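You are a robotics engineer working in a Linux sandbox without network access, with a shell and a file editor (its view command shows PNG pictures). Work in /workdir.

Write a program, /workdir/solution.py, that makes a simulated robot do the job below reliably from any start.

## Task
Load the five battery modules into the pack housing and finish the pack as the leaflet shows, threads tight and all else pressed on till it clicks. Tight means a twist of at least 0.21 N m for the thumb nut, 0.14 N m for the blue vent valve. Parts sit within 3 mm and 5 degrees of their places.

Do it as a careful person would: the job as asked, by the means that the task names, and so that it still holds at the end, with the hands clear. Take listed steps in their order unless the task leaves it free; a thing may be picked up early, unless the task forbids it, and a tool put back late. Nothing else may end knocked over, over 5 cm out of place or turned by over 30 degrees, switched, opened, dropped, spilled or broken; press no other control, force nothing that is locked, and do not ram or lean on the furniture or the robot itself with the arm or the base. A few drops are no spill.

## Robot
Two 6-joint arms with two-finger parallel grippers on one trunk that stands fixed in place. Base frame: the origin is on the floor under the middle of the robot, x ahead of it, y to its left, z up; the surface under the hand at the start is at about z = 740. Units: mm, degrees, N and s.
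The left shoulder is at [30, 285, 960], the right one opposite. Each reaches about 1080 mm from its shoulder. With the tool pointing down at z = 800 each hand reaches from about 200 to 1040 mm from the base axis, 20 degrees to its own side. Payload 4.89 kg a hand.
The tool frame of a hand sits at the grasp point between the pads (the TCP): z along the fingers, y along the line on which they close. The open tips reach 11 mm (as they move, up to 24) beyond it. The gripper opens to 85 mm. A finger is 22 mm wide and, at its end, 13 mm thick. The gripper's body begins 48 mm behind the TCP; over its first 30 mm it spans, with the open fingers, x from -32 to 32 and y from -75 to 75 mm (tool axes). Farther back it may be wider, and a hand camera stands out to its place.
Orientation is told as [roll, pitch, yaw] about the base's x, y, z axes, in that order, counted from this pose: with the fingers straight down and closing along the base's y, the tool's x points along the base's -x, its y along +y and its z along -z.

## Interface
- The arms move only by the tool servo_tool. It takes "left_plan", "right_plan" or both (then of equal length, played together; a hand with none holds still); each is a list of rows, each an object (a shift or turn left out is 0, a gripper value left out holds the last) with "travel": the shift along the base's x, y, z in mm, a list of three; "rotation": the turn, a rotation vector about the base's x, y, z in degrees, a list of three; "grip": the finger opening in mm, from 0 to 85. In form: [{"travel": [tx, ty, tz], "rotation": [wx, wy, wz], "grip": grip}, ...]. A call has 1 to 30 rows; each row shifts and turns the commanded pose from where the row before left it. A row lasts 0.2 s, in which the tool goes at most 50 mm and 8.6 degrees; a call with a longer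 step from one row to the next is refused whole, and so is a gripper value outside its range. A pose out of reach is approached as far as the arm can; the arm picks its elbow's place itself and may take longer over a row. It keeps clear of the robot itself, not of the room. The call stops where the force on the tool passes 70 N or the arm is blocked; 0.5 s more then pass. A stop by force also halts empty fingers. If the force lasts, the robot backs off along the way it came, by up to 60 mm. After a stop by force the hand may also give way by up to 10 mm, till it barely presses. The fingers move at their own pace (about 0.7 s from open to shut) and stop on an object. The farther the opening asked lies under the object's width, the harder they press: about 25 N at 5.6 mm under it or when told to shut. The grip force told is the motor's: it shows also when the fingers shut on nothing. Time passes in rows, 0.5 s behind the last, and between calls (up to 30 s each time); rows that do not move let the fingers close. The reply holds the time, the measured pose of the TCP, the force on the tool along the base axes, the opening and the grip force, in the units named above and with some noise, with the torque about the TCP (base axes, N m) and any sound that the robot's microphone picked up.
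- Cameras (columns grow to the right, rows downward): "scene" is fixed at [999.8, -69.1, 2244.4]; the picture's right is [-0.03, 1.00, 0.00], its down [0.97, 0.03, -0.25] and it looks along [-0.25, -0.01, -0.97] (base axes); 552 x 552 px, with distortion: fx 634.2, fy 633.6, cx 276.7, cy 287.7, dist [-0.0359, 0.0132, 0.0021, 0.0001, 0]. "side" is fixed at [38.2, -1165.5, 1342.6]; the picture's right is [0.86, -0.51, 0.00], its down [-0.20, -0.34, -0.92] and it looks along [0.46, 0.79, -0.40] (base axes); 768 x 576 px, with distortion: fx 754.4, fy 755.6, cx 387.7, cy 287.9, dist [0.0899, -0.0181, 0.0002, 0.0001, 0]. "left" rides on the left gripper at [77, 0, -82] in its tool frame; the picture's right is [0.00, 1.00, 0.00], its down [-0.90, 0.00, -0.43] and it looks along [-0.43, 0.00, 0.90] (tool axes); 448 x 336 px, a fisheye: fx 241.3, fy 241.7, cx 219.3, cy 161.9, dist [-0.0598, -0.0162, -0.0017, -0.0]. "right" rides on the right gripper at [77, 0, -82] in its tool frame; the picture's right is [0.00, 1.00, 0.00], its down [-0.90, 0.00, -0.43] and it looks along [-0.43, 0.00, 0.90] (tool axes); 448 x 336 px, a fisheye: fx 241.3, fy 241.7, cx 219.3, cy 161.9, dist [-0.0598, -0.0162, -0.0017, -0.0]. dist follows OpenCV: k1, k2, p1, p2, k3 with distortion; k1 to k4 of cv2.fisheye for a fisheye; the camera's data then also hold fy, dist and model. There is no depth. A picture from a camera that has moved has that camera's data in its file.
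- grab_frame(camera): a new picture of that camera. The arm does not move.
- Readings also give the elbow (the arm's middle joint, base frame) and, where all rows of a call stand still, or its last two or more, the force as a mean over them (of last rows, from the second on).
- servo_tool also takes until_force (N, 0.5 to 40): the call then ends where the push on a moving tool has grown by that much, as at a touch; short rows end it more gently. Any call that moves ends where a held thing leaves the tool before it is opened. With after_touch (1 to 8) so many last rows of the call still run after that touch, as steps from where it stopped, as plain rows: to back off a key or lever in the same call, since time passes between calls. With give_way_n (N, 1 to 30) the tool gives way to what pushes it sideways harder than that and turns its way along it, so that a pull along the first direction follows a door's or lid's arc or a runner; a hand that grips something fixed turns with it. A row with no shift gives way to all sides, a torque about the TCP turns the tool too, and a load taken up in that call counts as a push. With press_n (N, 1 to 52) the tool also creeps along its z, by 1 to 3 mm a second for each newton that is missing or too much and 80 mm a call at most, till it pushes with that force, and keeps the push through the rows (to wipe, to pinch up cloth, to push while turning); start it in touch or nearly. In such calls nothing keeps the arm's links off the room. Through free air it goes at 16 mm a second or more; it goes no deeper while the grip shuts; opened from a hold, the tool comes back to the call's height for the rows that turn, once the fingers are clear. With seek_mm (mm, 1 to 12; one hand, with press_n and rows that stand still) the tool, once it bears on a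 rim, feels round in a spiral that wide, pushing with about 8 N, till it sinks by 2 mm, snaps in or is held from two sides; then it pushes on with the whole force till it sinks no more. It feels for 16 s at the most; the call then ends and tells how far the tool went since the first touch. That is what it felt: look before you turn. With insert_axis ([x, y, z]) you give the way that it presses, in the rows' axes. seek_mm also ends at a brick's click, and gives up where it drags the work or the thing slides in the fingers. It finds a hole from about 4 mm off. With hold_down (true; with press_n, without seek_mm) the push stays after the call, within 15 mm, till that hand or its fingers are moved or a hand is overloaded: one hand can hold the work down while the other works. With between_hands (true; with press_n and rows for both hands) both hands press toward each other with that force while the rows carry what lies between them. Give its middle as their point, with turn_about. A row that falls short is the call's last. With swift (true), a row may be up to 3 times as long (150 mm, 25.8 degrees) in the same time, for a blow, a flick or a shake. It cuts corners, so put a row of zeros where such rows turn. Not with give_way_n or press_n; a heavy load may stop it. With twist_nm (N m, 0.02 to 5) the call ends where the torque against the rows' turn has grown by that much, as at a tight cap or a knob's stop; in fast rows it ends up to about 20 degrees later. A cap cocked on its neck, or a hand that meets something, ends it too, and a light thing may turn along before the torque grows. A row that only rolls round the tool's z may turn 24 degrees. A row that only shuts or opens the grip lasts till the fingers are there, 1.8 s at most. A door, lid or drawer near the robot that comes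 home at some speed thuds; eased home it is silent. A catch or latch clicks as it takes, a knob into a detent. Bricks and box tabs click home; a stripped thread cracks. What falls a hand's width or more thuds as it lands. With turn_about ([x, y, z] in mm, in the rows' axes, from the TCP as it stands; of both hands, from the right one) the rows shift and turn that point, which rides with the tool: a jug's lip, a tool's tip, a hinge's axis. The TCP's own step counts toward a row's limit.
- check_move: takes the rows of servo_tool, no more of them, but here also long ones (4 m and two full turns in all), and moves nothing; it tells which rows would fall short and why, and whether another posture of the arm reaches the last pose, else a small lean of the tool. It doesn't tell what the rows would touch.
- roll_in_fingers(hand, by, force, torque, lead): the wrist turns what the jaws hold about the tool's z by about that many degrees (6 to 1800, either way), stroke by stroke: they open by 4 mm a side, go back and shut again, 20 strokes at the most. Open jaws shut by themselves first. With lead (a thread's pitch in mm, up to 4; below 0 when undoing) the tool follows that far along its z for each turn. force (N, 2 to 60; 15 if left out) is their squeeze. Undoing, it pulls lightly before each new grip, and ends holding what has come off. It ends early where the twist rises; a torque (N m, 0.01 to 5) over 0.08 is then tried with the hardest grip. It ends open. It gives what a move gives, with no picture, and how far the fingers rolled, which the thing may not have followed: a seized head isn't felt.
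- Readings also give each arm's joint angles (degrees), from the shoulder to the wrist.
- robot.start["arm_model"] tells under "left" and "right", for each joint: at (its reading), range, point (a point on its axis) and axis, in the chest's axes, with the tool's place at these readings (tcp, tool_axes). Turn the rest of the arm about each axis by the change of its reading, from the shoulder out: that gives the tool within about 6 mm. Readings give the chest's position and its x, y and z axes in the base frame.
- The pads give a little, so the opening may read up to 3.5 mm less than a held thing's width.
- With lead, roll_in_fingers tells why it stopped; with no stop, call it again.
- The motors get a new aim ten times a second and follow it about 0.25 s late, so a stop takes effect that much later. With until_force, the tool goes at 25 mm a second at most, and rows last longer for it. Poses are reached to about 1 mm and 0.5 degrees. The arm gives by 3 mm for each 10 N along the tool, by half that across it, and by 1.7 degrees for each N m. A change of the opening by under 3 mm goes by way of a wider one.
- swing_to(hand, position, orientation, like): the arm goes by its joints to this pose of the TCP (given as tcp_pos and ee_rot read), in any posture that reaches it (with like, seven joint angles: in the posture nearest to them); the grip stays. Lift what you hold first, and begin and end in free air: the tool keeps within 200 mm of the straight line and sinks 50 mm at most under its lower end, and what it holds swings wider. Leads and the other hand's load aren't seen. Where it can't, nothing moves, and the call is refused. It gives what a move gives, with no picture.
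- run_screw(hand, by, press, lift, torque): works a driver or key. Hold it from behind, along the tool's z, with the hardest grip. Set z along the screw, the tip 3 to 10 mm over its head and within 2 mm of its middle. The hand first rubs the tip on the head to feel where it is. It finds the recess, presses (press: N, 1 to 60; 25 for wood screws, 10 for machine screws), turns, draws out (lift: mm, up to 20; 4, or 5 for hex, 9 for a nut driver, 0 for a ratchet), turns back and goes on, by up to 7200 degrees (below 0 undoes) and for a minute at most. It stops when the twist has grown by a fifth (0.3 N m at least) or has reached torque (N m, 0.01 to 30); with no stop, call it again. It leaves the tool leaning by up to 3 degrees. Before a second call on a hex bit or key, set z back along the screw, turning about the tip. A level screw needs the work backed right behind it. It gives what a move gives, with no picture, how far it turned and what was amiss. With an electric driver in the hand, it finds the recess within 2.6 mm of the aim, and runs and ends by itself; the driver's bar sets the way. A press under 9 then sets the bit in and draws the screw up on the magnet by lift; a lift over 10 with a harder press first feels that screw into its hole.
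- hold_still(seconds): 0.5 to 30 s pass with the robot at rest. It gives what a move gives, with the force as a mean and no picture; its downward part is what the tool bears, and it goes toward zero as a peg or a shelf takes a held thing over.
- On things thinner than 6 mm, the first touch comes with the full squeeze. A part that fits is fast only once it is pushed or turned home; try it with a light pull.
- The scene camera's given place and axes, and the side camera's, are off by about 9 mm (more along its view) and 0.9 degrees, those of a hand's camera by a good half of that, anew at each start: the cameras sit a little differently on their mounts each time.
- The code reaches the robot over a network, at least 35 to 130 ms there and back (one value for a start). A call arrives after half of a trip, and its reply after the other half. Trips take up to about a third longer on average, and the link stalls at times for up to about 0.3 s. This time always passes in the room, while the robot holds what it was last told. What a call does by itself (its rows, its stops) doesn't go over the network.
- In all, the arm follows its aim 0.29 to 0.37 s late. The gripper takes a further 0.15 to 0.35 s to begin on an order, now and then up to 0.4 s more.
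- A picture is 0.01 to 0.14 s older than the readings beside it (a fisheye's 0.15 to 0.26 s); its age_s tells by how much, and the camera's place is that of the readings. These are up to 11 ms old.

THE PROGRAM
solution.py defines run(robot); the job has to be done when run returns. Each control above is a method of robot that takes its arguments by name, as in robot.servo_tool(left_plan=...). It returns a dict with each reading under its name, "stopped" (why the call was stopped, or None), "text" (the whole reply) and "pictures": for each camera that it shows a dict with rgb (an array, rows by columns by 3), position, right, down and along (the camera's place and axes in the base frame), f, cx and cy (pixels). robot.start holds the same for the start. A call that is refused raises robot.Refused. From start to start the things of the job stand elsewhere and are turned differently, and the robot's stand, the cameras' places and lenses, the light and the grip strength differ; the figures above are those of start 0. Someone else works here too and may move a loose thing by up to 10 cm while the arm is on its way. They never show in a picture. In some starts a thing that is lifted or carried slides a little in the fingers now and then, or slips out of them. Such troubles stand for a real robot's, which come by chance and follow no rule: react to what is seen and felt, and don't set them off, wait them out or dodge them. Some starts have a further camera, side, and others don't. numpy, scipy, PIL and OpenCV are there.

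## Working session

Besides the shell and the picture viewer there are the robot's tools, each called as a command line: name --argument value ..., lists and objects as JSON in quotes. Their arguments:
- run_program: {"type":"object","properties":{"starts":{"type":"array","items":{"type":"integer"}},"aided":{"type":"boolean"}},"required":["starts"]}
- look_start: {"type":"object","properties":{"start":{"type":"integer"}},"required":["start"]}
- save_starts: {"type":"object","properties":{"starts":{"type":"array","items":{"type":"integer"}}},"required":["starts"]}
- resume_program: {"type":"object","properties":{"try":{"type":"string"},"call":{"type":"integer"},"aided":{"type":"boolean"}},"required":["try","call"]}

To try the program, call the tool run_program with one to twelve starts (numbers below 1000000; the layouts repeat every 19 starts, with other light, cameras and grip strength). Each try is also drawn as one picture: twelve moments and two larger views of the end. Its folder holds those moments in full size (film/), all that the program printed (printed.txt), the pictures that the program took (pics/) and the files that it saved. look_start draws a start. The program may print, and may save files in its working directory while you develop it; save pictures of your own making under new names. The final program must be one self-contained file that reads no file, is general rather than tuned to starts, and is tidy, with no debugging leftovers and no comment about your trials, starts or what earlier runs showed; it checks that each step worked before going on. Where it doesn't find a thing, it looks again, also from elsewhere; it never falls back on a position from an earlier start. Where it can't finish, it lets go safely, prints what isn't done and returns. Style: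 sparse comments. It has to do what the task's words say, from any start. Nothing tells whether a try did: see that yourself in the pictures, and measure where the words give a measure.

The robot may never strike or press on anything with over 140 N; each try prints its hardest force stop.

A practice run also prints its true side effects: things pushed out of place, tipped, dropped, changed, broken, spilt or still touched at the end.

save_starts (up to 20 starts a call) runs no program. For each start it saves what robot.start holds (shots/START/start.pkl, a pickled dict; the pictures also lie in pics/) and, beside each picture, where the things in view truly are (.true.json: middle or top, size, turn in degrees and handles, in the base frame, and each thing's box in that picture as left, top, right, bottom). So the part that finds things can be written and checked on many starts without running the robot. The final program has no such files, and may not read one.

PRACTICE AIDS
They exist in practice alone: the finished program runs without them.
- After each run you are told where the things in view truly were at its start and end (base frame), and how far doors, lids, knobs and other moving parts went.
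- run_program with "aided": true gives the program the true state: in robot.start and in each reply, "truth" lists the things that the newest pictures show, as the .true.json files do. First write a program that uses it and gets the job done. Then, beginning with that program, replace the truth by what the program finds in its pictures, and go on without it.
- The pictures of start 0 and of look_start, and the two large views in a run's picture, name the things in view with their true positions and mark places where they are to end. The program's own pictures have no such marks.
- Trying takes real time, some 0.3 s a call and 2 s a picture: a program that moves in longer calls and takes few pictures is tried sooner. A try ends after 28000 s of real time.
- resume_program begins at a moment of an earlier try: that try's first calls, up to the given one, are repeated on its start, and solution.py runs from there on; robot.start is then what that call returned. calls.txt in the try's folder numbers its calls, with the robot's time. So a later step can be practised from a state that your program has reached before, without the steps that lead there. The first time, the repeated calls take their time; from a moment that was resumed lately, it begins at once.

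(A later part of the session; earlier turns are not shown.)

View /workdir/pics/a.png

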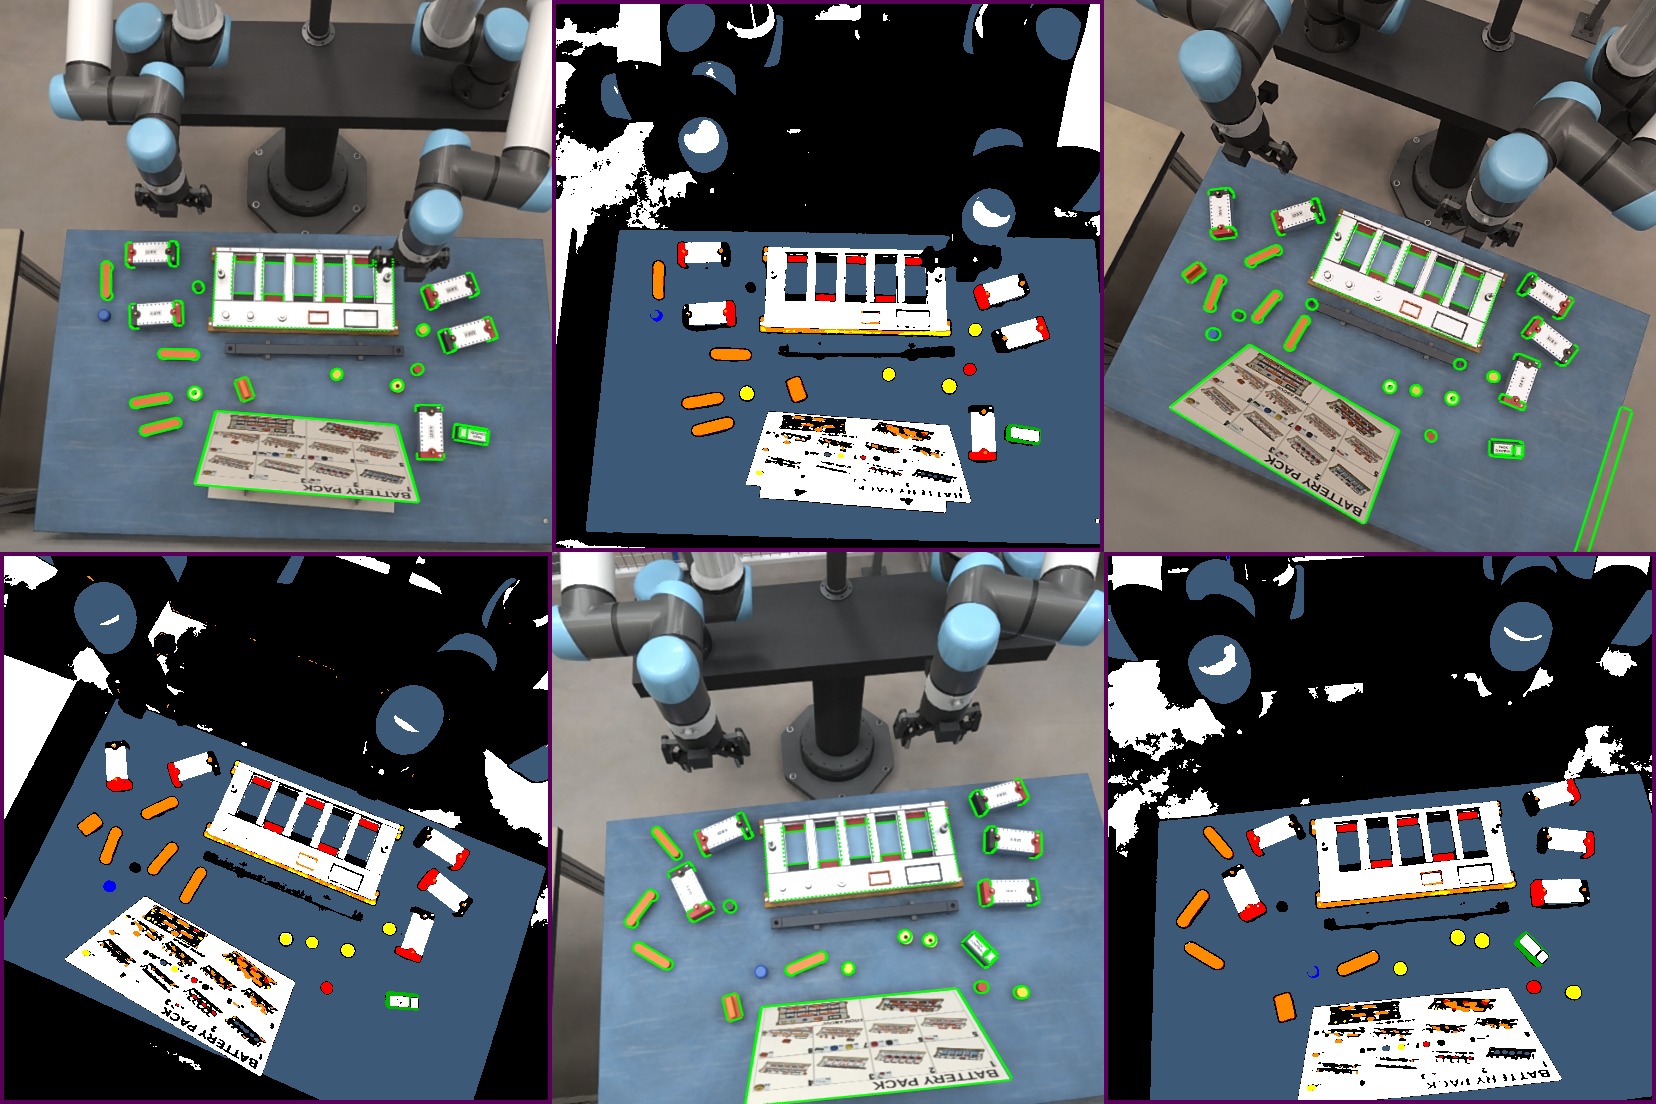

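```bash
cd /workdir; ls; ls src dev runs; wc -l src/* dev/*; cat src/p1_model.py
```

```text
dev
pics
runs
shots
solution.py
src
start0
dev:
base0.py
base1.py
base2.py
cal1.py
cam.py
dims.py
dims2.py
geo.py
par_cam.pkl
par_tcp.pkl
t1.py

runs:
002_start0
003_start0
004_start0
005_start0
006_start0
007_start0
008_start0
009_start0
010_start0
011_start0
012_start0
012_start38
013_start0
013_start38
013_start57
013_start76

src:
p1_model.py
p2_vision.py
  240 src/p1_model.py
  291 src/p2_vision.py
   31 dev/base0.py
   65 dev/base1.py
  116 dev/base2.py
   66 dev/cal1.py
   49 dev/cam.py
   89 dev/dims.py
   18 dev/dims2.py
   54 dev/geo.py
   29 dev/par_cam.pkl
   30 dev/par_tcp.pkl
   33 dev/t1.py
 1111 total
"""Assembles the battery pack in the order of the leaflet.

Poses are 4x4 matrices or [x, y, z, roll, pitch, yaw] in mm and degrees. A hand's frame sits at
its TCP with z toward the wrist; a part's frame sits at the middle of its underside.
"""
from collections import namedtuple
from dataclasses import dataclass

import cv2
import numpy as np
from scipy.optimize import least_squares
from scipy.spatial.transform import Rotation

TABLE = 740.0
SIDES = {'left': 1, 'right': -1}


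# ---------------------------------------------------------------- geometry

def frame(x=0, y=0, z=0, roll=0, pitch=0, yaw=0):
    T = np.eye(4)
    T[:3, :3] = Rotation.from_euler('xyz', [roll, pitch, yaw], degrees=True).as_matrix()
    T[:3, 3] = x, y, z
    return T


def numbers(T):
    return np.r_[T[:3, 3], Rotation.from_matrix(T[:3, :3]).as_euler('xyz', degrees=True)]


def apply(T, points):
    return np.asarray(points, float) @ T[:3, :3].T + T[:3, 3]


inv = np.linalg.inv
norm = np.linalg.norm


def wrap(angle, period=360):
    return (angle + period / 2) % period - period / 2


def heading(T):
    return np.degrees(np.arctan2(T[1, 0], T[0, 0]))


def tilt(T):
    return np.degrees(np.arccos(np.clip(T[2, 2], -1, 1)))


def box(x0, x1, y0, y1):
    return np.array([[x0, y0], [x1, y0], [x1, y1], [x0, y1]], float)


def plate(half_x, half_y, x=0, y=0):
    return box(x - half_x, x + half_x, y - half_y, y + half_y)


def disc(radius, x=0, y=0):
    a = np.arange(28) * np.pi / 14
    return np.c_[x + radius * np.cos(a), y + radius * np.sin(a)]


def stadium(half_length, radius):
    a = np.linspace(-np.pi / 2, np.pi / 2, 13)
    end = np.c_[half_length + radius * np.cos(a), radius * np.sin(a)]
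    return np.vstack([end, -end])


class Prism(namedtuple('Prism', 'outline z0 z1 colour', defaults=[None])):
    """A convex outline drawn up from z0 to z1."""

    def points(self, step=1e9):
        """Points along its upper and lower rim."""
        ends = zip(self.outline, np.roll(self.outline, -1, 0))
        rim = np.vstack([np.linspace(a, b, int(norm(b - a) / step) + 1, endpoint=False) for a, b in ends])
        return np.vstack([np.c_[rim, np.full(len(rim), z)] for z in (self.z1, self.z0)])

    def entry(self, eye, points):
        """Where the rays from eye through points enter it (1 is at the point, inf is a miss)."""
        side = np.roll(self.outline, -1, 0) - self.outline
        normals = np.vstack([np.c_[side[:, 1], -side[:, 0], np.zeros(len(side))], [0, 0, 1], [0, 0, -1]])
        levels = np.r_[(normals[:-2, :2] * self.outline).sum(1), self.z1, -self.z0]
        slope = (points - eye) @ normals.T
        t = (levels - normals @ eye) / np.where(slope == 0, 1e-9, slope)
        first, last = np.where(slope < 0, t, -np.inf).max(1), np.where(slope >= 0, t, np.inf).min(1)
        return np.where((first < last) & (last > 0), first, np.inf)

    def silhouette(self, eye):
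        """Rows of point, tangent and outward direction along its outline as seen from eye."""
        side = np.roll(self.outline, -1, 0) - self.outline
        length = norm(side, axis=1)
        along = side / length[:, None]
        out = np.c_[along[:, 1], -along[:, 0]]
        facing = ((eye[:2] - self.outline) * out).sum(1) > 0
        rows = []
        for i, corner in enumerate(self.outline):
            for z, up, seen in ((self.z1, 1, eye[2] > self.z1), (self.z0, -1, eye[2] < self.z0)):
                if facing[i] != seen:
                    rows += [[*(corner + a * side[i]), z, *along[i], 0, *out[i], up] for a in stations(length[i])]
            if facing[i] != facing[i - 1] and self.z1 - self.z0 > 8:
                rows += [[*corner, self.z0 + a * (self.z1 - self.z0), 0, 0, 1, *(out[i] + out[i - 1]), 0]
                         for a in stations(self.z1 - self.z0)]
        return np.array(rows).reshape(-1, 9)


def stations(length):
    count = max(1, int(length / 2.6))
    at = (np.arange(count) + .5) / count
    return at[1:-1] if count > 2 else at


# ---------------------------------------------------------------- the kit

# Weights of red, green and blue that make each colour stand out from its surroundings.
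CONTRAST = {
    'red': (1, -.5, -.5), 'orange': (.7, 0, -.7), 'yellow': (.4, .4, -.8), 'brass': (.4, .4, -.8),
    'green': (-.6, .9, -.6), 'blue': (-1, -.6, .6), 'dark': (-.3, -.3, -.4), 'hole': (-.5, -.5, 0),
    'white': (.7, .2, 0), 'paper': (.7, .2, 0),
}


@dataclass(eq=False)
class Kind:
    name: str
    prisms: list
    period: float = 0        # it looks the same after this turn; 0 if it is round
    width: float = 0         # between the pads
    tips: float = 0          # height of the fingertips on it
    shifts: tuple = (0,)     # places along it where it may be gripped
    top: float = 0           # height of the face to press on

    def edges(self, eye):
        """Rows of point, tangent, outward direction and contrast of the edges seen from eye."""
        rows = []
        for prism in self.prisms:
            if prism.colour in CONTRAST:
                edge = prism.silhouette(eye)
                for other in self.prisms:
                    if other is not prism:
                        t = other.entry(eye, edge[:, :3] + .5 * edge[:, 6:])
                        edge = edge[t == np.inf if other.colour == prism.colour else t >= 1]
                rows.append(np.c_[edge, np.tile(CONTRAST[prism.colour], (len(edge), 1))])
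        return np.vstack(rows)

    def points(self, step=6):
        return np.vstack([prism.points(step) for prism in self.prisms])


def cap(name, radius, height, colour):
    return Kind(name, [Prism(disc(radius), 0, height, colour)], 0, 2 * radius, 9, top=height)


MODULE = Kind('module', [
    Prism(box(44, 60, -26, 26), 0, 40, 'red'), Prism(box(-60, -44, -26, 26), 0, 40, 'dark'),
    Prism(plate(44, 26), 0, 40), Prism(plate(33, 20), 40, 40.1, 'metal'),
    Prism(disc(10, 45), 40, 41), Prism(disc(10, -45), 40, 41),
    Prism(disc(3.5, 45), 41, 53), Prism(disc(3.5, -45), 41, 53)], 360, 52, 25, (0, 20, -20), 40)
BAR = Kind('clamp bar', [
    Prism(plate(210, 12), 0, 10, 'dark'), Prism(disc(5, 198), 10, 10.1), Prism(disc(5, -198), 10, 10.1)],
    180, 24, 2.5, top=10)
NUT = Kind('thumb nut', [
    Prism(disc(15), 6.7, 19, 'brass'), Prism(disc(9), 0, 6.7), Prism(disc(4), 19, 19.1, 'hole')], 0, 30, 7, top=19)
LINK = Kind('link', [
    Prism(stadium(36, 11), 15, 19.8, 'orange'), Prism(disc(10.8, 36), 0, 15, 'orange'),
    Prism(disc(10.8, -36), 0, 15, 'orange'), Prism(plate(36, 7), 6, 15)], 180, 22, 8, (0, 20, -20, 34, -34), 19.8)
RED_COVER = cap('red pole cover', 11.9, 22, 'red')
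BLACK_COVER = cap('black pole cover', 11.9, 22, 'dark')
COOLANT_CAP = cap('coolant cap', 12.2, 22.7, 'yellow')
VALVE = Kind('vent valve', [Prism(disc(14), 0, 17.6, 'blue'), Prism(disc(12.5), 17.6, 20, 'blue')], 0, 28, 6, top=20)
CONTROLLER = Kind('controller', [
    Prism(plate(35.2, 16.9), 0, 32.2, 'green'), Prism(box(-10.6, 31.6, -11.2, 11.2), 32.2, 32.3, 'white'),
    Prism(box(-31.4, -15.2, -11, 11), 32.2, 38), Prism(box(-31.4, -15.2, -11, 11), 38, 38.1, 'white')],
    360, 34, 14, (0, 12, -12), 32.3)
PLUG = Kind('service plug', [
    Prism(plate(25.8, 15.8), 15, 21, 'orange'), Prism(plate(21.3, 6.6), 21, 45.3, 'orange'),
    Prism(plate(20, 10.6), 0, 15, 'dark')], 180, 14, 25, top=45.3)
KIT = {MODULE: 5, BAR: 1, CONTROLLER: 1, LINK: 4, PLUG: 1, NUT: 2, VALVE: 1, COOLANT_CAP: 2,
       RED_COVER: 1, BLACK_COVER: 1}
BAR_REST = 12
LEAFLET = Kind('leaflet', [Prism(box(0, 302, -211, 211), -1, 0, 'paper')], 360)
LEAFLET_SLOPE = 60

# The housing's frame sits on the table under the middle bay, x toward the ports.
BAYS = 72 * np.arange(-2, 3)
RED_END = (-1, 1, -1, 1, -1)
FLOOR, RIM, STUD_Y = 22, 38, 198


class HousingKind(Kind):
    WALLS = [Prism(box(-61, 61, y + 27, y + 45), 0, RIM - .3) for y in (-216, *BAYS)] + [
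        Prism(box(61, 123, -213, 213), 0, RIM - .3), Prism(box(-75, -61, -213, 213), 0, RIM - .3)]

    def edges(self, eye):
        rows = []

        def line(a, b, count, out, contrast):
            along = np.subtract(b, a) / norm(np.subtract(b, a))
            rows.extend([*p, *along, *out, *contrast] for p in np.linspace(a, b, count))

        bright = np.full(3, 1 / 3)
        for y, red in zip(BAYS, RED_END):
            for s in (-1, 1):
                line((39.4 * s, y - 20, FLOOR), (39.4 * s, y + 20, FLOOR), 9, (-s, 0, 0),
                     CONTRAST['red' if s == red else 'dark'])
                if (eye[1] - y) * s < -3:
                    line((-45, y + 28.3 * s, RIM), (45, y + 28.3 * s, RIM), 10, (0, -s, 0), bright)
                line((42 * red, y + 24.4 * s, FLOOR), (53 * red, y + 24.4 * s, FLOOR), 3, (0, s, 0), CONTRAST['red'])
        for s in (-1, 1):
            line((-52, 213.5 * s, RIM), (112, 213.5 * s, RIM), 25, (0, s, 0), bright)
        line((123.5, -200, RIM), (123.5, 200, RIM), 45, (1, 0, 0), bright)
        rows = np.array(rows)
        for wall in self.WALLS:
            rows = rows[wall.entry(eye, rows[:, :3]) >= 1]
        return rows


HOUSING = HousingKind('housing', [Prism(box(-75, 123.5, -213.5, 213.5), RIM - 1, RIM, 'white')] + [
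    prism for y, red in zip(BAYS, RED_END) for prism in (
        Prism(plate(61, 28, 0, y), RIM, RIM + .1), Prism(plate(9, 22, 48 * red, y), FLOOR, FLOOR + .1, 'red'),
        Prism(plate(36, 20, 0, y), FLOOR, FLOOR + .1, 'table'))], 360)
HOUSING_BODY = Prism(box(-75, 123.5, -213.5, 213.5), 0, RIM)
HOUSING_BASE = Prism(box(-88, 136, -225, 225), 0, 14)


# ---------------------------------------------------------------- the gripper

def tip_reach(opening):
    return np.interp(opening, [0, 12, 24, 36, 52, 70, 85], [23.8, 24.1, 24.1, 22.9, 20.7, 16.1, 11])


def gripper_boxes(opening):
    """Rows of x0, x1, y0, y1 and the lowest z, for one half of the hand (y > 0)."""
    pad, tip = opening / 2, -tip_reach(opening)
    return np.array([[-11, 11, pad, pad + 13, tip], [-14, 14, pad, pad + 30, tip + 39],
                     [-18, 18, 12, 75, 29], [-36, 36, 0, 75, 47], [-102, 0, 0, 26, 64], [-62, 62, 0, 62, 170]])


CAMERA_MOUNT = np.eye(4)
CAMERA_MOUNT[:3] = np.c_[frame(pitch=-25.54)[:3, :3] @ [[0, 1, 0], [1, 0, 0], [0, 0, -1]], [-77, 0, 82]]
```

```bash
cd /workdir; cat src/p2_vision.py; cat dev/t1.py
```

```text
# ---------------------------------------------------------------- pictures

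class View:
    """A picture with its camera's pose; hand is the hand's pose for a camera that rides on one."""

    def __init__(self, picture, pose=None, hand=None, opening=85):
        self.rgb = np.asarray(picture['rgb'], np.float32)
        self.hand, self.opening = hand, opening
        self.pose = np.eye(4) if pose is None else pose
        if pose is None:
            axes = np.array([picture[key] for key in ('right', 'down', 'along')], float).T
            self.pose[:3] = np.c_[Rotation.from_matrix(axes).as_matrix(), picture['position']]
        self.focus = np.array([picture['f'], picture.get('fy', picture['f'])])
        self.centre = np.array([picture['cx'], picture['cy']])
        self.dist = picture.get('dist', [0] * 5)
        self.fisheye = picture.get('model') == 'fisheye'
        self.usable = self.find_usable()

    @property
    def eye(self):
        return self.pose[:3, 3]

    def project(self, points):
        q = (points - self.eye) @ self.pose[:3, :3]
        if self.fisheye:
            r = np.hypot(q[..., 0], q[..., 1])
            angle = np.minimum(np.arctan2(r, q[..., 2]), 1.45)
            scale = angle * np.polyval([*self.dist[3::-1], 1], angle ** 2) / np.maximum(r, 1e-9)
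            return q[..., :2] * scale[..., None] * self.focus + self.centre
        x, y = np.moveaxis(np.clip(q[..., :2] / np.maximum(q[..., 2:], 1e-3), -1.2, 1.2), -1, 0)
        k1, k2, p1, p2, k3 = self.dist
        r2 = x * x + y * y
        gain = np.polyval([k3, k2, k1, 1], r2)
        return np.stack([x * gain + 2 * p1 * x * y + p2 * (r2 + 2 * x * x),
                         y * gain + p1 * (r2 + 2 * y * y) + 2 * p2 * x * y], -1) * self.focus + self.centre

    def find_usable(self):
        mask = np.zeros(self.rgb.shape[:2], np.uint8)
        mask[3:-3, 3:-3] = 1
        if self.hand is not None:
            rows, columns = np.indices(mask.shape)
            mask[np.hypot(columns - self.centre[0], rows - self.centre[1]) > 222] = 0
            for x0, x1, y0, y1, low in gripper_boxes(self.opening)[:4]:
                for s in (-1, 1):
                    solid = Prism(box(x0 - 1, x1 + 1, s * y0, s * (y1 + 2)), low - 1, 70)
                    outline = self.project(apply(self.hand, solid.points(8)))
                    cv2.fillConvexPoly(mask, cv2.convexHull(outline.round().astype(np.int32)), 0)
        return cv2.erode(mask, np.ones((3, 3), np.uint8))

    def sample(self, image, pixels, method=cv2.INTER_LINEAR):
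        return cv2.remap(image, pixels.astype(np.float32), None, method)

    def measure(self, edges, span):
        """Finds each edge near where it should be: pixel, normal, and whether it was seen."""
        point, along, out, contrast = np.split(edges, 4, 1)
        pixel = self.project(point)
        along = self.project(point + .2 * along) - pixel
        along /= norm(along, axis=1, keepdims=True) + 1e-12
        normal = along[:, ::-1] * [-1, 1]
        normal *= np.sign(((self.project(point + .2 * out) - pixel) * normal).sum(1))[:, None]
        steps = np.arange(-span - 1, span + 1.01, .5)
        line = pixel[:, None] + steps[:, None] * normal[:, None]
        colours = sum(self.sample(self.rgb, line + k * along[:, None], cv2.INTER_CUBIC) for k in (-1, 0, 1)) / 3
        profile = (colours * contrast[:, None]).sum(2)
        fall = profile[:, :-2] - profile[:, 2:]
        a, b, c, steps = fall[:, :-2], fall[:, 1:-1], fall[:, 2:], steps[2:-2]
        peaks = np.where((b >= a) & (b >= c), b, 0)
        best = np.arange(len(point)), np.argmax(peaks * np.exp(-.5 * (steps / span) ** 2), 1)
        offset = steps[best[1]] + .25 * (a[best] - c[best]) / np.minimum(a[best] - 2 * b[best] + c[best], -1e-6)
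        return pixel + normal * offset[:, None], normal, peaks[best] > 4.5

    def visible(self, points):
        return self.sample(self.usable, self.project(points)[None], cv2.INTER_NEAREST)[0] > 0

    def colours(self):
        """Masks of the colours, judged against the table's colour nearby."""
        rgb = cv2.GaussianBlur(self.rgb, (0, 0), .6) + 4
        usable = (self.usable > 0) & (rgb.max(2) > 50)
        blueness = np.log(rgb[..., 2] / rgb[..., 0])
        table = np.median(rgb[usable & (blueness >= np.percentile(blueness[usable], 75))], 0)
        relative = np.log(rgb / table)
        grey = relative.mean(2)
        plain = (usable & (np.ptp(relative, axis=2) < .26) & (abs(grey) < .45)).astype(np.float32)
        table = (cv2.GaussianBlur(rgb * plain[..., None], (0, 0), 16) + .03 * table) / (
            cv2.GaussianBlur(plain, (0, 0), 16)[..., None] + .03)
        r, g, b = np.moveaxis(np.log(rgb / table), -1, 0)
        warm, cool, light = r - g - .16, b - g + .13, np.maximum(np.maximum(r, g), b)
        strength, hue = np.hypot(warm, cool), np.degrees(np.arctan2(cool, warm))

        def within(first, last, least=.27):
            return ((hue - first) % 360 < last - first) & (strength > least)

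        is_ = {'red': within(-23, 30, .35), 'orange': within(-62, -23), 'yellow': within(-112, -62),
               'green': within(-185, -112, .2), 'blue': within(95, 165, .5), 'hole': light < .2}
        coloured = is_['red'] | is_['orange'] | is_['yellow'] | is_['green'] | is_['blue']
        is_['white'] = is_['metal'] = ~coloured & (r > .42) & (strength < .27)
        is_['dark'] = ~coloured & ~is_['white'] & (r - b - .5 * np.minimum(light, 0) > .24)
        is_['table'] = ~coloured & ~is_['white'] & ~is_['dark']
        is_['brass'] = within(-112, -52) | is_['white']
        is_['paper'] = is_['white'] | is_['yellow'] | is_['orange']
        return is_


Fit = namedtuple('Fit', 'pose quality points pixels normals')
ON_TABLE = (30, 30, 0, 0, 0, 20)


def fit(view, kind, pose, freedom=ON_TABLE, spans=(6, 4, 3, 2, 2), axes=np.eye(4)):
    """Moves the model till its edges lie on the picture's; freedom is its leeway along and about axes."""
    freedom = np.array(freedom, float)
    free = np.flatnonzero(freedom)
    pivot = frame(*apply(pose, [0, 0, kind.top / 2]))
    pivot[:3, :3] = axes[:3, :3]
    start, shift = inv(pivot) @ pose, np.zeros(6)

    def moved(by):
        return pivot @ frame(*by) @ start

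    for span in spans:
        pose = moved(shift)
        local = kind.edges(apply(inv(pose), view.eye))
        edges = np.c_[apply(pose, local[:, :3]), local[:, 3:6] @ pose[:3, :3].T, local[:, 6:9] @ pose[:3, :3].T,
                      local[:, 9:]]
        shown = view.visible(edges[:, :3]) if len(edges) else np.zeros(0, bool)
        if shown.sum() < 10:
            return Fit(pose, 0, *np.zeros((3, 0, 3)))
        pixels, normals, seen = view.measure(edges[shown], span)
        points, pixels, normals = local[shown][seen, :3], pixels[seen], normals[seen]

        def misfit(by):
            return ((view.project(apply(moved(by), points)) - pixels) * normals).sum(1)

        error = misfit(shift)
        slope = np.array([(misfit(shift + 1e-3 * np.eye(6)[k]) - error) / 1e-3 for k in free]).T
        prior, step = 1 / freedom[free] ** 2, np.zeros(len(free))
        for _ in range(12):
            weighted = slope.T / (1 + ((error + slope @ step) / (.2 * span)) ** 2)
            step = -np.linalg.solve(weighted @ slope + np.diag(prior), weighted @ error + prior * shift[free])
        shift[free] += step
    close = abs(error + slope @ step) < .8
    return Fit(moved(shift), close.sum() / max(shown.sum(), .4 * len(local)), points[close], pixels[close],
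               normals[close])


class Plan:
    """A picture's colours laid out on a level plane, in which the models are sought."""
    CELL = 2.0
    CORNER = np.array([250.0, -800.0])
    SHAPE = (600, 800)

    def __init__(self, view, table, height=15):
        self.view, self.table, self.level = view, table, table + height
        grid = np.moveaxis(np.indices(self.SHAPE), 0, -1) * self.CELL + self.CORNER
        points = np.dstack([grid, np.full(self.SHAPE, self.level)])
        pixels = view.project(points)
        steep = norm(grid - view.eye[:2], axis=2) < 1.6 * (view.eye[2] - self.level)
        self.open = view.sample(view.usable, pixels, cv2.INTER_NEAREST) * steep.astype(np.float32)
        self.maps = {name: view.sample(mask.astype(np.float32), pixels) for name, mask in view.colours().items()}

    def cells(self, points):
        eye = self.view.eye
        scale = (eye[2] - self.level) / np.maximum(eye[2] - points[:, 2:], 30)
        return (eye[:2] + (points[:, :2] - eye[:2]) * scale - self.CORNER) / self.CELL

    def draw(self, image, corner, pose, prism, value):
        outline = self.cells(apply(pose, prism.points()))[:, ::-1] - corner[::-1]
        cv2.fillConvexPoly(image, cv2.convexHull((outline * 16).round().astype(np.int32)), value, shift=4)

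    def cover(self, pose, prisms, margin=2):
        """Takes what is explained by these prisms out of the search."""
        mask = np.zeros(self.SHAPE, np.uint8)
        for prism in prisms:
            self.draw(mask, np.zeros(2), pose, prism, 1)
        self.open *= 1 - cv2.dilate(mask, np.ones((2 * margin + 1,) * 2, np.uint8))

    def match(self, kind, pose, reach):
        """The best score of the model within reach (mm) of this pose, and its pose there."""
        cells = self.cells(apply(pose, kind.points(1e9)))
        corner = np.floor(cells.min(0)).astype(int) - 5
        size = np.ceil(cells.max(0)).astype(int) + 6 - corner
        slack = int(reach / self.CELL)
        low, high = corner - slack, corner + size + slack
        if size.max() > 500 or (high <= 0).any() or (low >= self.SHAPE).any():
            return -1, pose
        eye = apply(inv(pose), self.view.eye)
        order = range(len(kind.prisms))
        if kind is not HOUSING:
            order = sorted(order, key=lambda i: (kind.prisms[i].z1 * np.sign(eye[2] - kind.top / 2),
                                                 -norm(kind.prisms[i].outline.mean(0) - eye[:2])))
        picture = np.zeros(size, np.uint8)
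        names = [None, *sorted({prism.colour for prism in kind.prisms if prism.colour})]
        for i in order:
            self.draw(picture, corner, pose, kind.prisms[i], 1 + names.index(kind.prisms[i].colour))
        body = (picture > 0).astype(np.uint8)
        ring = cv2.dilate(body, disc_kernel(3)) - cv2.dilate(body, disc_kernel(1))

        def window(image):
            inside = image[max(low[0], 0):high[0], max(low[1], 0):high[1]]
            before = np.maximum(-low, 0)
            return np.pad(inside, np.c_[before, high - low - before - inside.shape])

        open_ = window(self.open)

        def share(name, region):
            region = region.astype(np.float32)
            return (cv2.matchTemplate(window(self.maps[name]) * open_, region, cv2.TM_CCORR),
                    np.maximum(cv2.matchTemplate(open_, region, cv2.TM_CCORR), .6 * region.sum() + 1e-3))

        score = weights = 0
        for k, name in enumerate(names):
            region = picture == k + 1
            if name and region.any():
                score = score + np.divide(*share(name, region)) * region.sum() ** .5
                weights += region.sum() ** .5
        score = score / max(weights, 1) * (.4 + .6 * np.divide(*share('table', ring)))
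        best = np.unravel_index(np.argmax(score), score.shape)
        shift = (np.array(best) - slack) * self.CELL
        height = apply(pose, [0, 0, kind.top / 2])[2]
        shift *= (self.view.eye[2] - height) / (self.view.eye[2] - self.level)
        return score[best], frame(*shift) @ pose

    def blobs(self, name, least):
        """Middle and extent (mm) of the patches of a colour."""
        mask = (self.maps[name] * self.open > .5).astype(np.uint8)
        mask = cv2.morphologyEx(mask, cv2.MORPH_OPEN, disc_kernel(1))
        _, _, stats, middles = cv2.connectedComponentsWithStats(mask)
        return [(middle[::-1] * self.CELL + self.CORNER, max(stat[2:4]) * self.CELL)
                for stat, middle in zip(stats[1:], middles[1:]) if stat[4] * self.CELL ** 2 > least]

    def search(self, kind, poses, reach):
        score, pose = max((self.match(kind, pose, reach) for pose in poses), key=lambda found: found[0])
        return self.match(kind, pose, 8) if score > 0 else (score, pose)

    def find_housing(self):
        poses = [frame(600, 0, self.table, yaw=yaw) for yaw in range(-40, 41, 4)]
        score, pose = self.search(HOUSING, poses, 330)
        return self.search(HOUSING, [pose @ frame(yaw=yaw) for yaw in (-2, -1, 0, 1, 2)], 20)

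    def find_leaflet(self):
        lean = frame(pitch=-LEAFLET_SLOPE)
        pose, turns, reach = frame(900, 0, self.table), range(-30, 31, 6), 330
        for _ in range(3):
            score, pose = self.search(LEAFLET, [pose @ frame(yaw=yaw) @ lean for yaw in turns], reach)
            pose, turns, reach = pose @ inv(lean), range(-6, 7, 2), 60
        return score, fit(self.view, LEAFLET, pose @ lean, spans=(8, 6, 4, 3, 2)).pose

    def find_parts(self, kinds):
        """The parts that stand on the table, best explanation first."""
        found = []
        for _ in range(3):
            offers = []
            for kind in kinds:
                key = kind.prisms[0]
                area = cv2.contourArea(key.outline.astype(np.float32))
                base = frame(z=self.table + (BAR_REST if kind is BAR else 0))
                for middle, extent in self.blobs(key.colour, .3 * area):
                    if extent < 3 * np.ptp(key.outline, axis=0).max() + 100:
                        turns = np.arange(0, kind.period or 1, 3 if kind is BAR else 12)
                        key_middle = frame(*-key.outline.mean(0))
                        poses = [frame(*middle, yaw=yaw) @ base @ key_middle for yaw in turns]
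                        score, pose = self.search(kind, poses, min(extent / 2, 60) + 6)
                        if score > .55:
                            offers.append((score, kind, pose))
            count = len(found)
            for score, kind, pose in sorted(offers, key=lambda offer: -offer[0] - .2 * (offer[1] is MODULE)):
                if self.match(kind, pose, 0)[0] > max(.55, score - .15):
                    result = fit(self.view, kind, pose, (4, 4, 0, 0, 0, 6 * bool(kind.period)),
                                 (5, 3, 2, 2) if self.view.fisheye else (3, 2, 2))
                    if result.quality > .4:
                        found.append(Part(kind, result.pose, score * result.quality))
                        self.cover(result.pose, kind.prisms)
            if len(found) == count:
                break
        return found


def disc_kernel(radius):
    return cv2.getStructuringElement(cv2.MORPH_ELLIPSE, (2 * radius + 1,) * 2)


@dataclass(eq=False)
class Part:
    kind: Kind
    pose: np.ndarray
    trust: float = 1

    @property
    def xy(self):
        return self.pose[:2, 3]
import sys,json,time,pickle,glob,os
exec(open('/workdir/src/p1_model.py').read()+open('/workdir/src/p2_vision.py').read())
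np.set_printoptions(precision=1,suppress=True,linewidth=170)
NAMES={'small battery module':MODULE,'black clamp bar':BAR,'thumb nut':NUT,'orange busbar link':LINK,'red pole cover':RED_COVER,'black pole cover':BLACK_COVER,'yellow coolant cap':COOLANT_CAP}
PAL={'table':(120,90,60),'red':(0,0,255),'orange':(0,140,255),'yellow':(0,255,255),'green':(0,180,0),'blue':(255,0,0),'dark':(0,0,0),'white':(255,255,255)}
def labelimg(v):
    m=v.colours(); im=np.zeros(v.rgb.shape,np.uint8)
    for k,c in PAL.items(): im[m[k]]=c
    im[v.usable==0]=(90,0,90); return im
def overlay(v,parts,s=1,im=None):
    im=cv2.resize(v.rgb[...,::-1].astype(np.uint8) if im is None else im,None,fx=s,fy=s,interpolation=cv2.INTER_CUBIC)
    for k,T in parts:
        e=k.edges(apply(inv(T),v.eye))
        if not len(e): continue
        for u in v.project(apply(T,e[:,:3])): cv2.circle(im,tuple((((u+.5)*s-.5)*16).astype(int)),8,(0,255,0),-1,16,4)
    return im
def tile(ims,n):
    ims=list(ims)
    while len(ims)%n: ims.append(np.zeros_like(ims[0]))
    return np.vstack([np.hstack(ims[i:i+n]) for i in range(0,len(ims),n)])
if __name__=='__main__':
    ims=[]
    for n in map(int,sys.argv[1:]):
        s=pickle.load(open(f'/workdir/shots/{n}/start.pkl','rb')); v=View(s['pictures']['scene']); t0=time.time()
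        p=Plan(v,TABLE); sc,H=p.find_housing(); f=fit(v,HOUSING,H,spans=(3,2,2)); p.cover(H,[HOUSING_BODY,HOUSING_BASE]); t1=time.time()
        sl,L=p.find_leaflet(); p.cover(L,LEAFLET.prisms); t2=time.time()
        parts=p.find_parts(KIT); t3=time.time()
        T=json.load(open(f'/workdir/shots/{n}/pics/000_scene.true.json'))['things']
        miss=[t['name'][:9] for t in T if 'box' in t and not any(q.kind is NAMES[t['name']] and norm(q.xy-t['centre'][:2])<50 for q in parts)]
        cnt={k.name:sum(q.kind is k for q in parts)-c for k,c in KIT.items()}
        print(n,'H',round(sc,2),numbers(H)[[0,1,5]],round(f.quality,2),'L',round(sl,2),numbers(L)[[0,1]],round(heading(L)),'t',np.diff([t0,t1,t2,t3]),{k:c for k,c in cnt.items() if c},'mintrust',round(min(q.trust for q in parts),2))
        ims+=[overlay(v,[(HOUSING,H),(LEAFLET,L)]+[(q.kind,q.pose) for q in parts]),labelimg(v)]
    cv2.imwrite('/workdir/pics/a.png',tile([cv2.resize(i,(552,552)) for i in ims[:6]],3))
```

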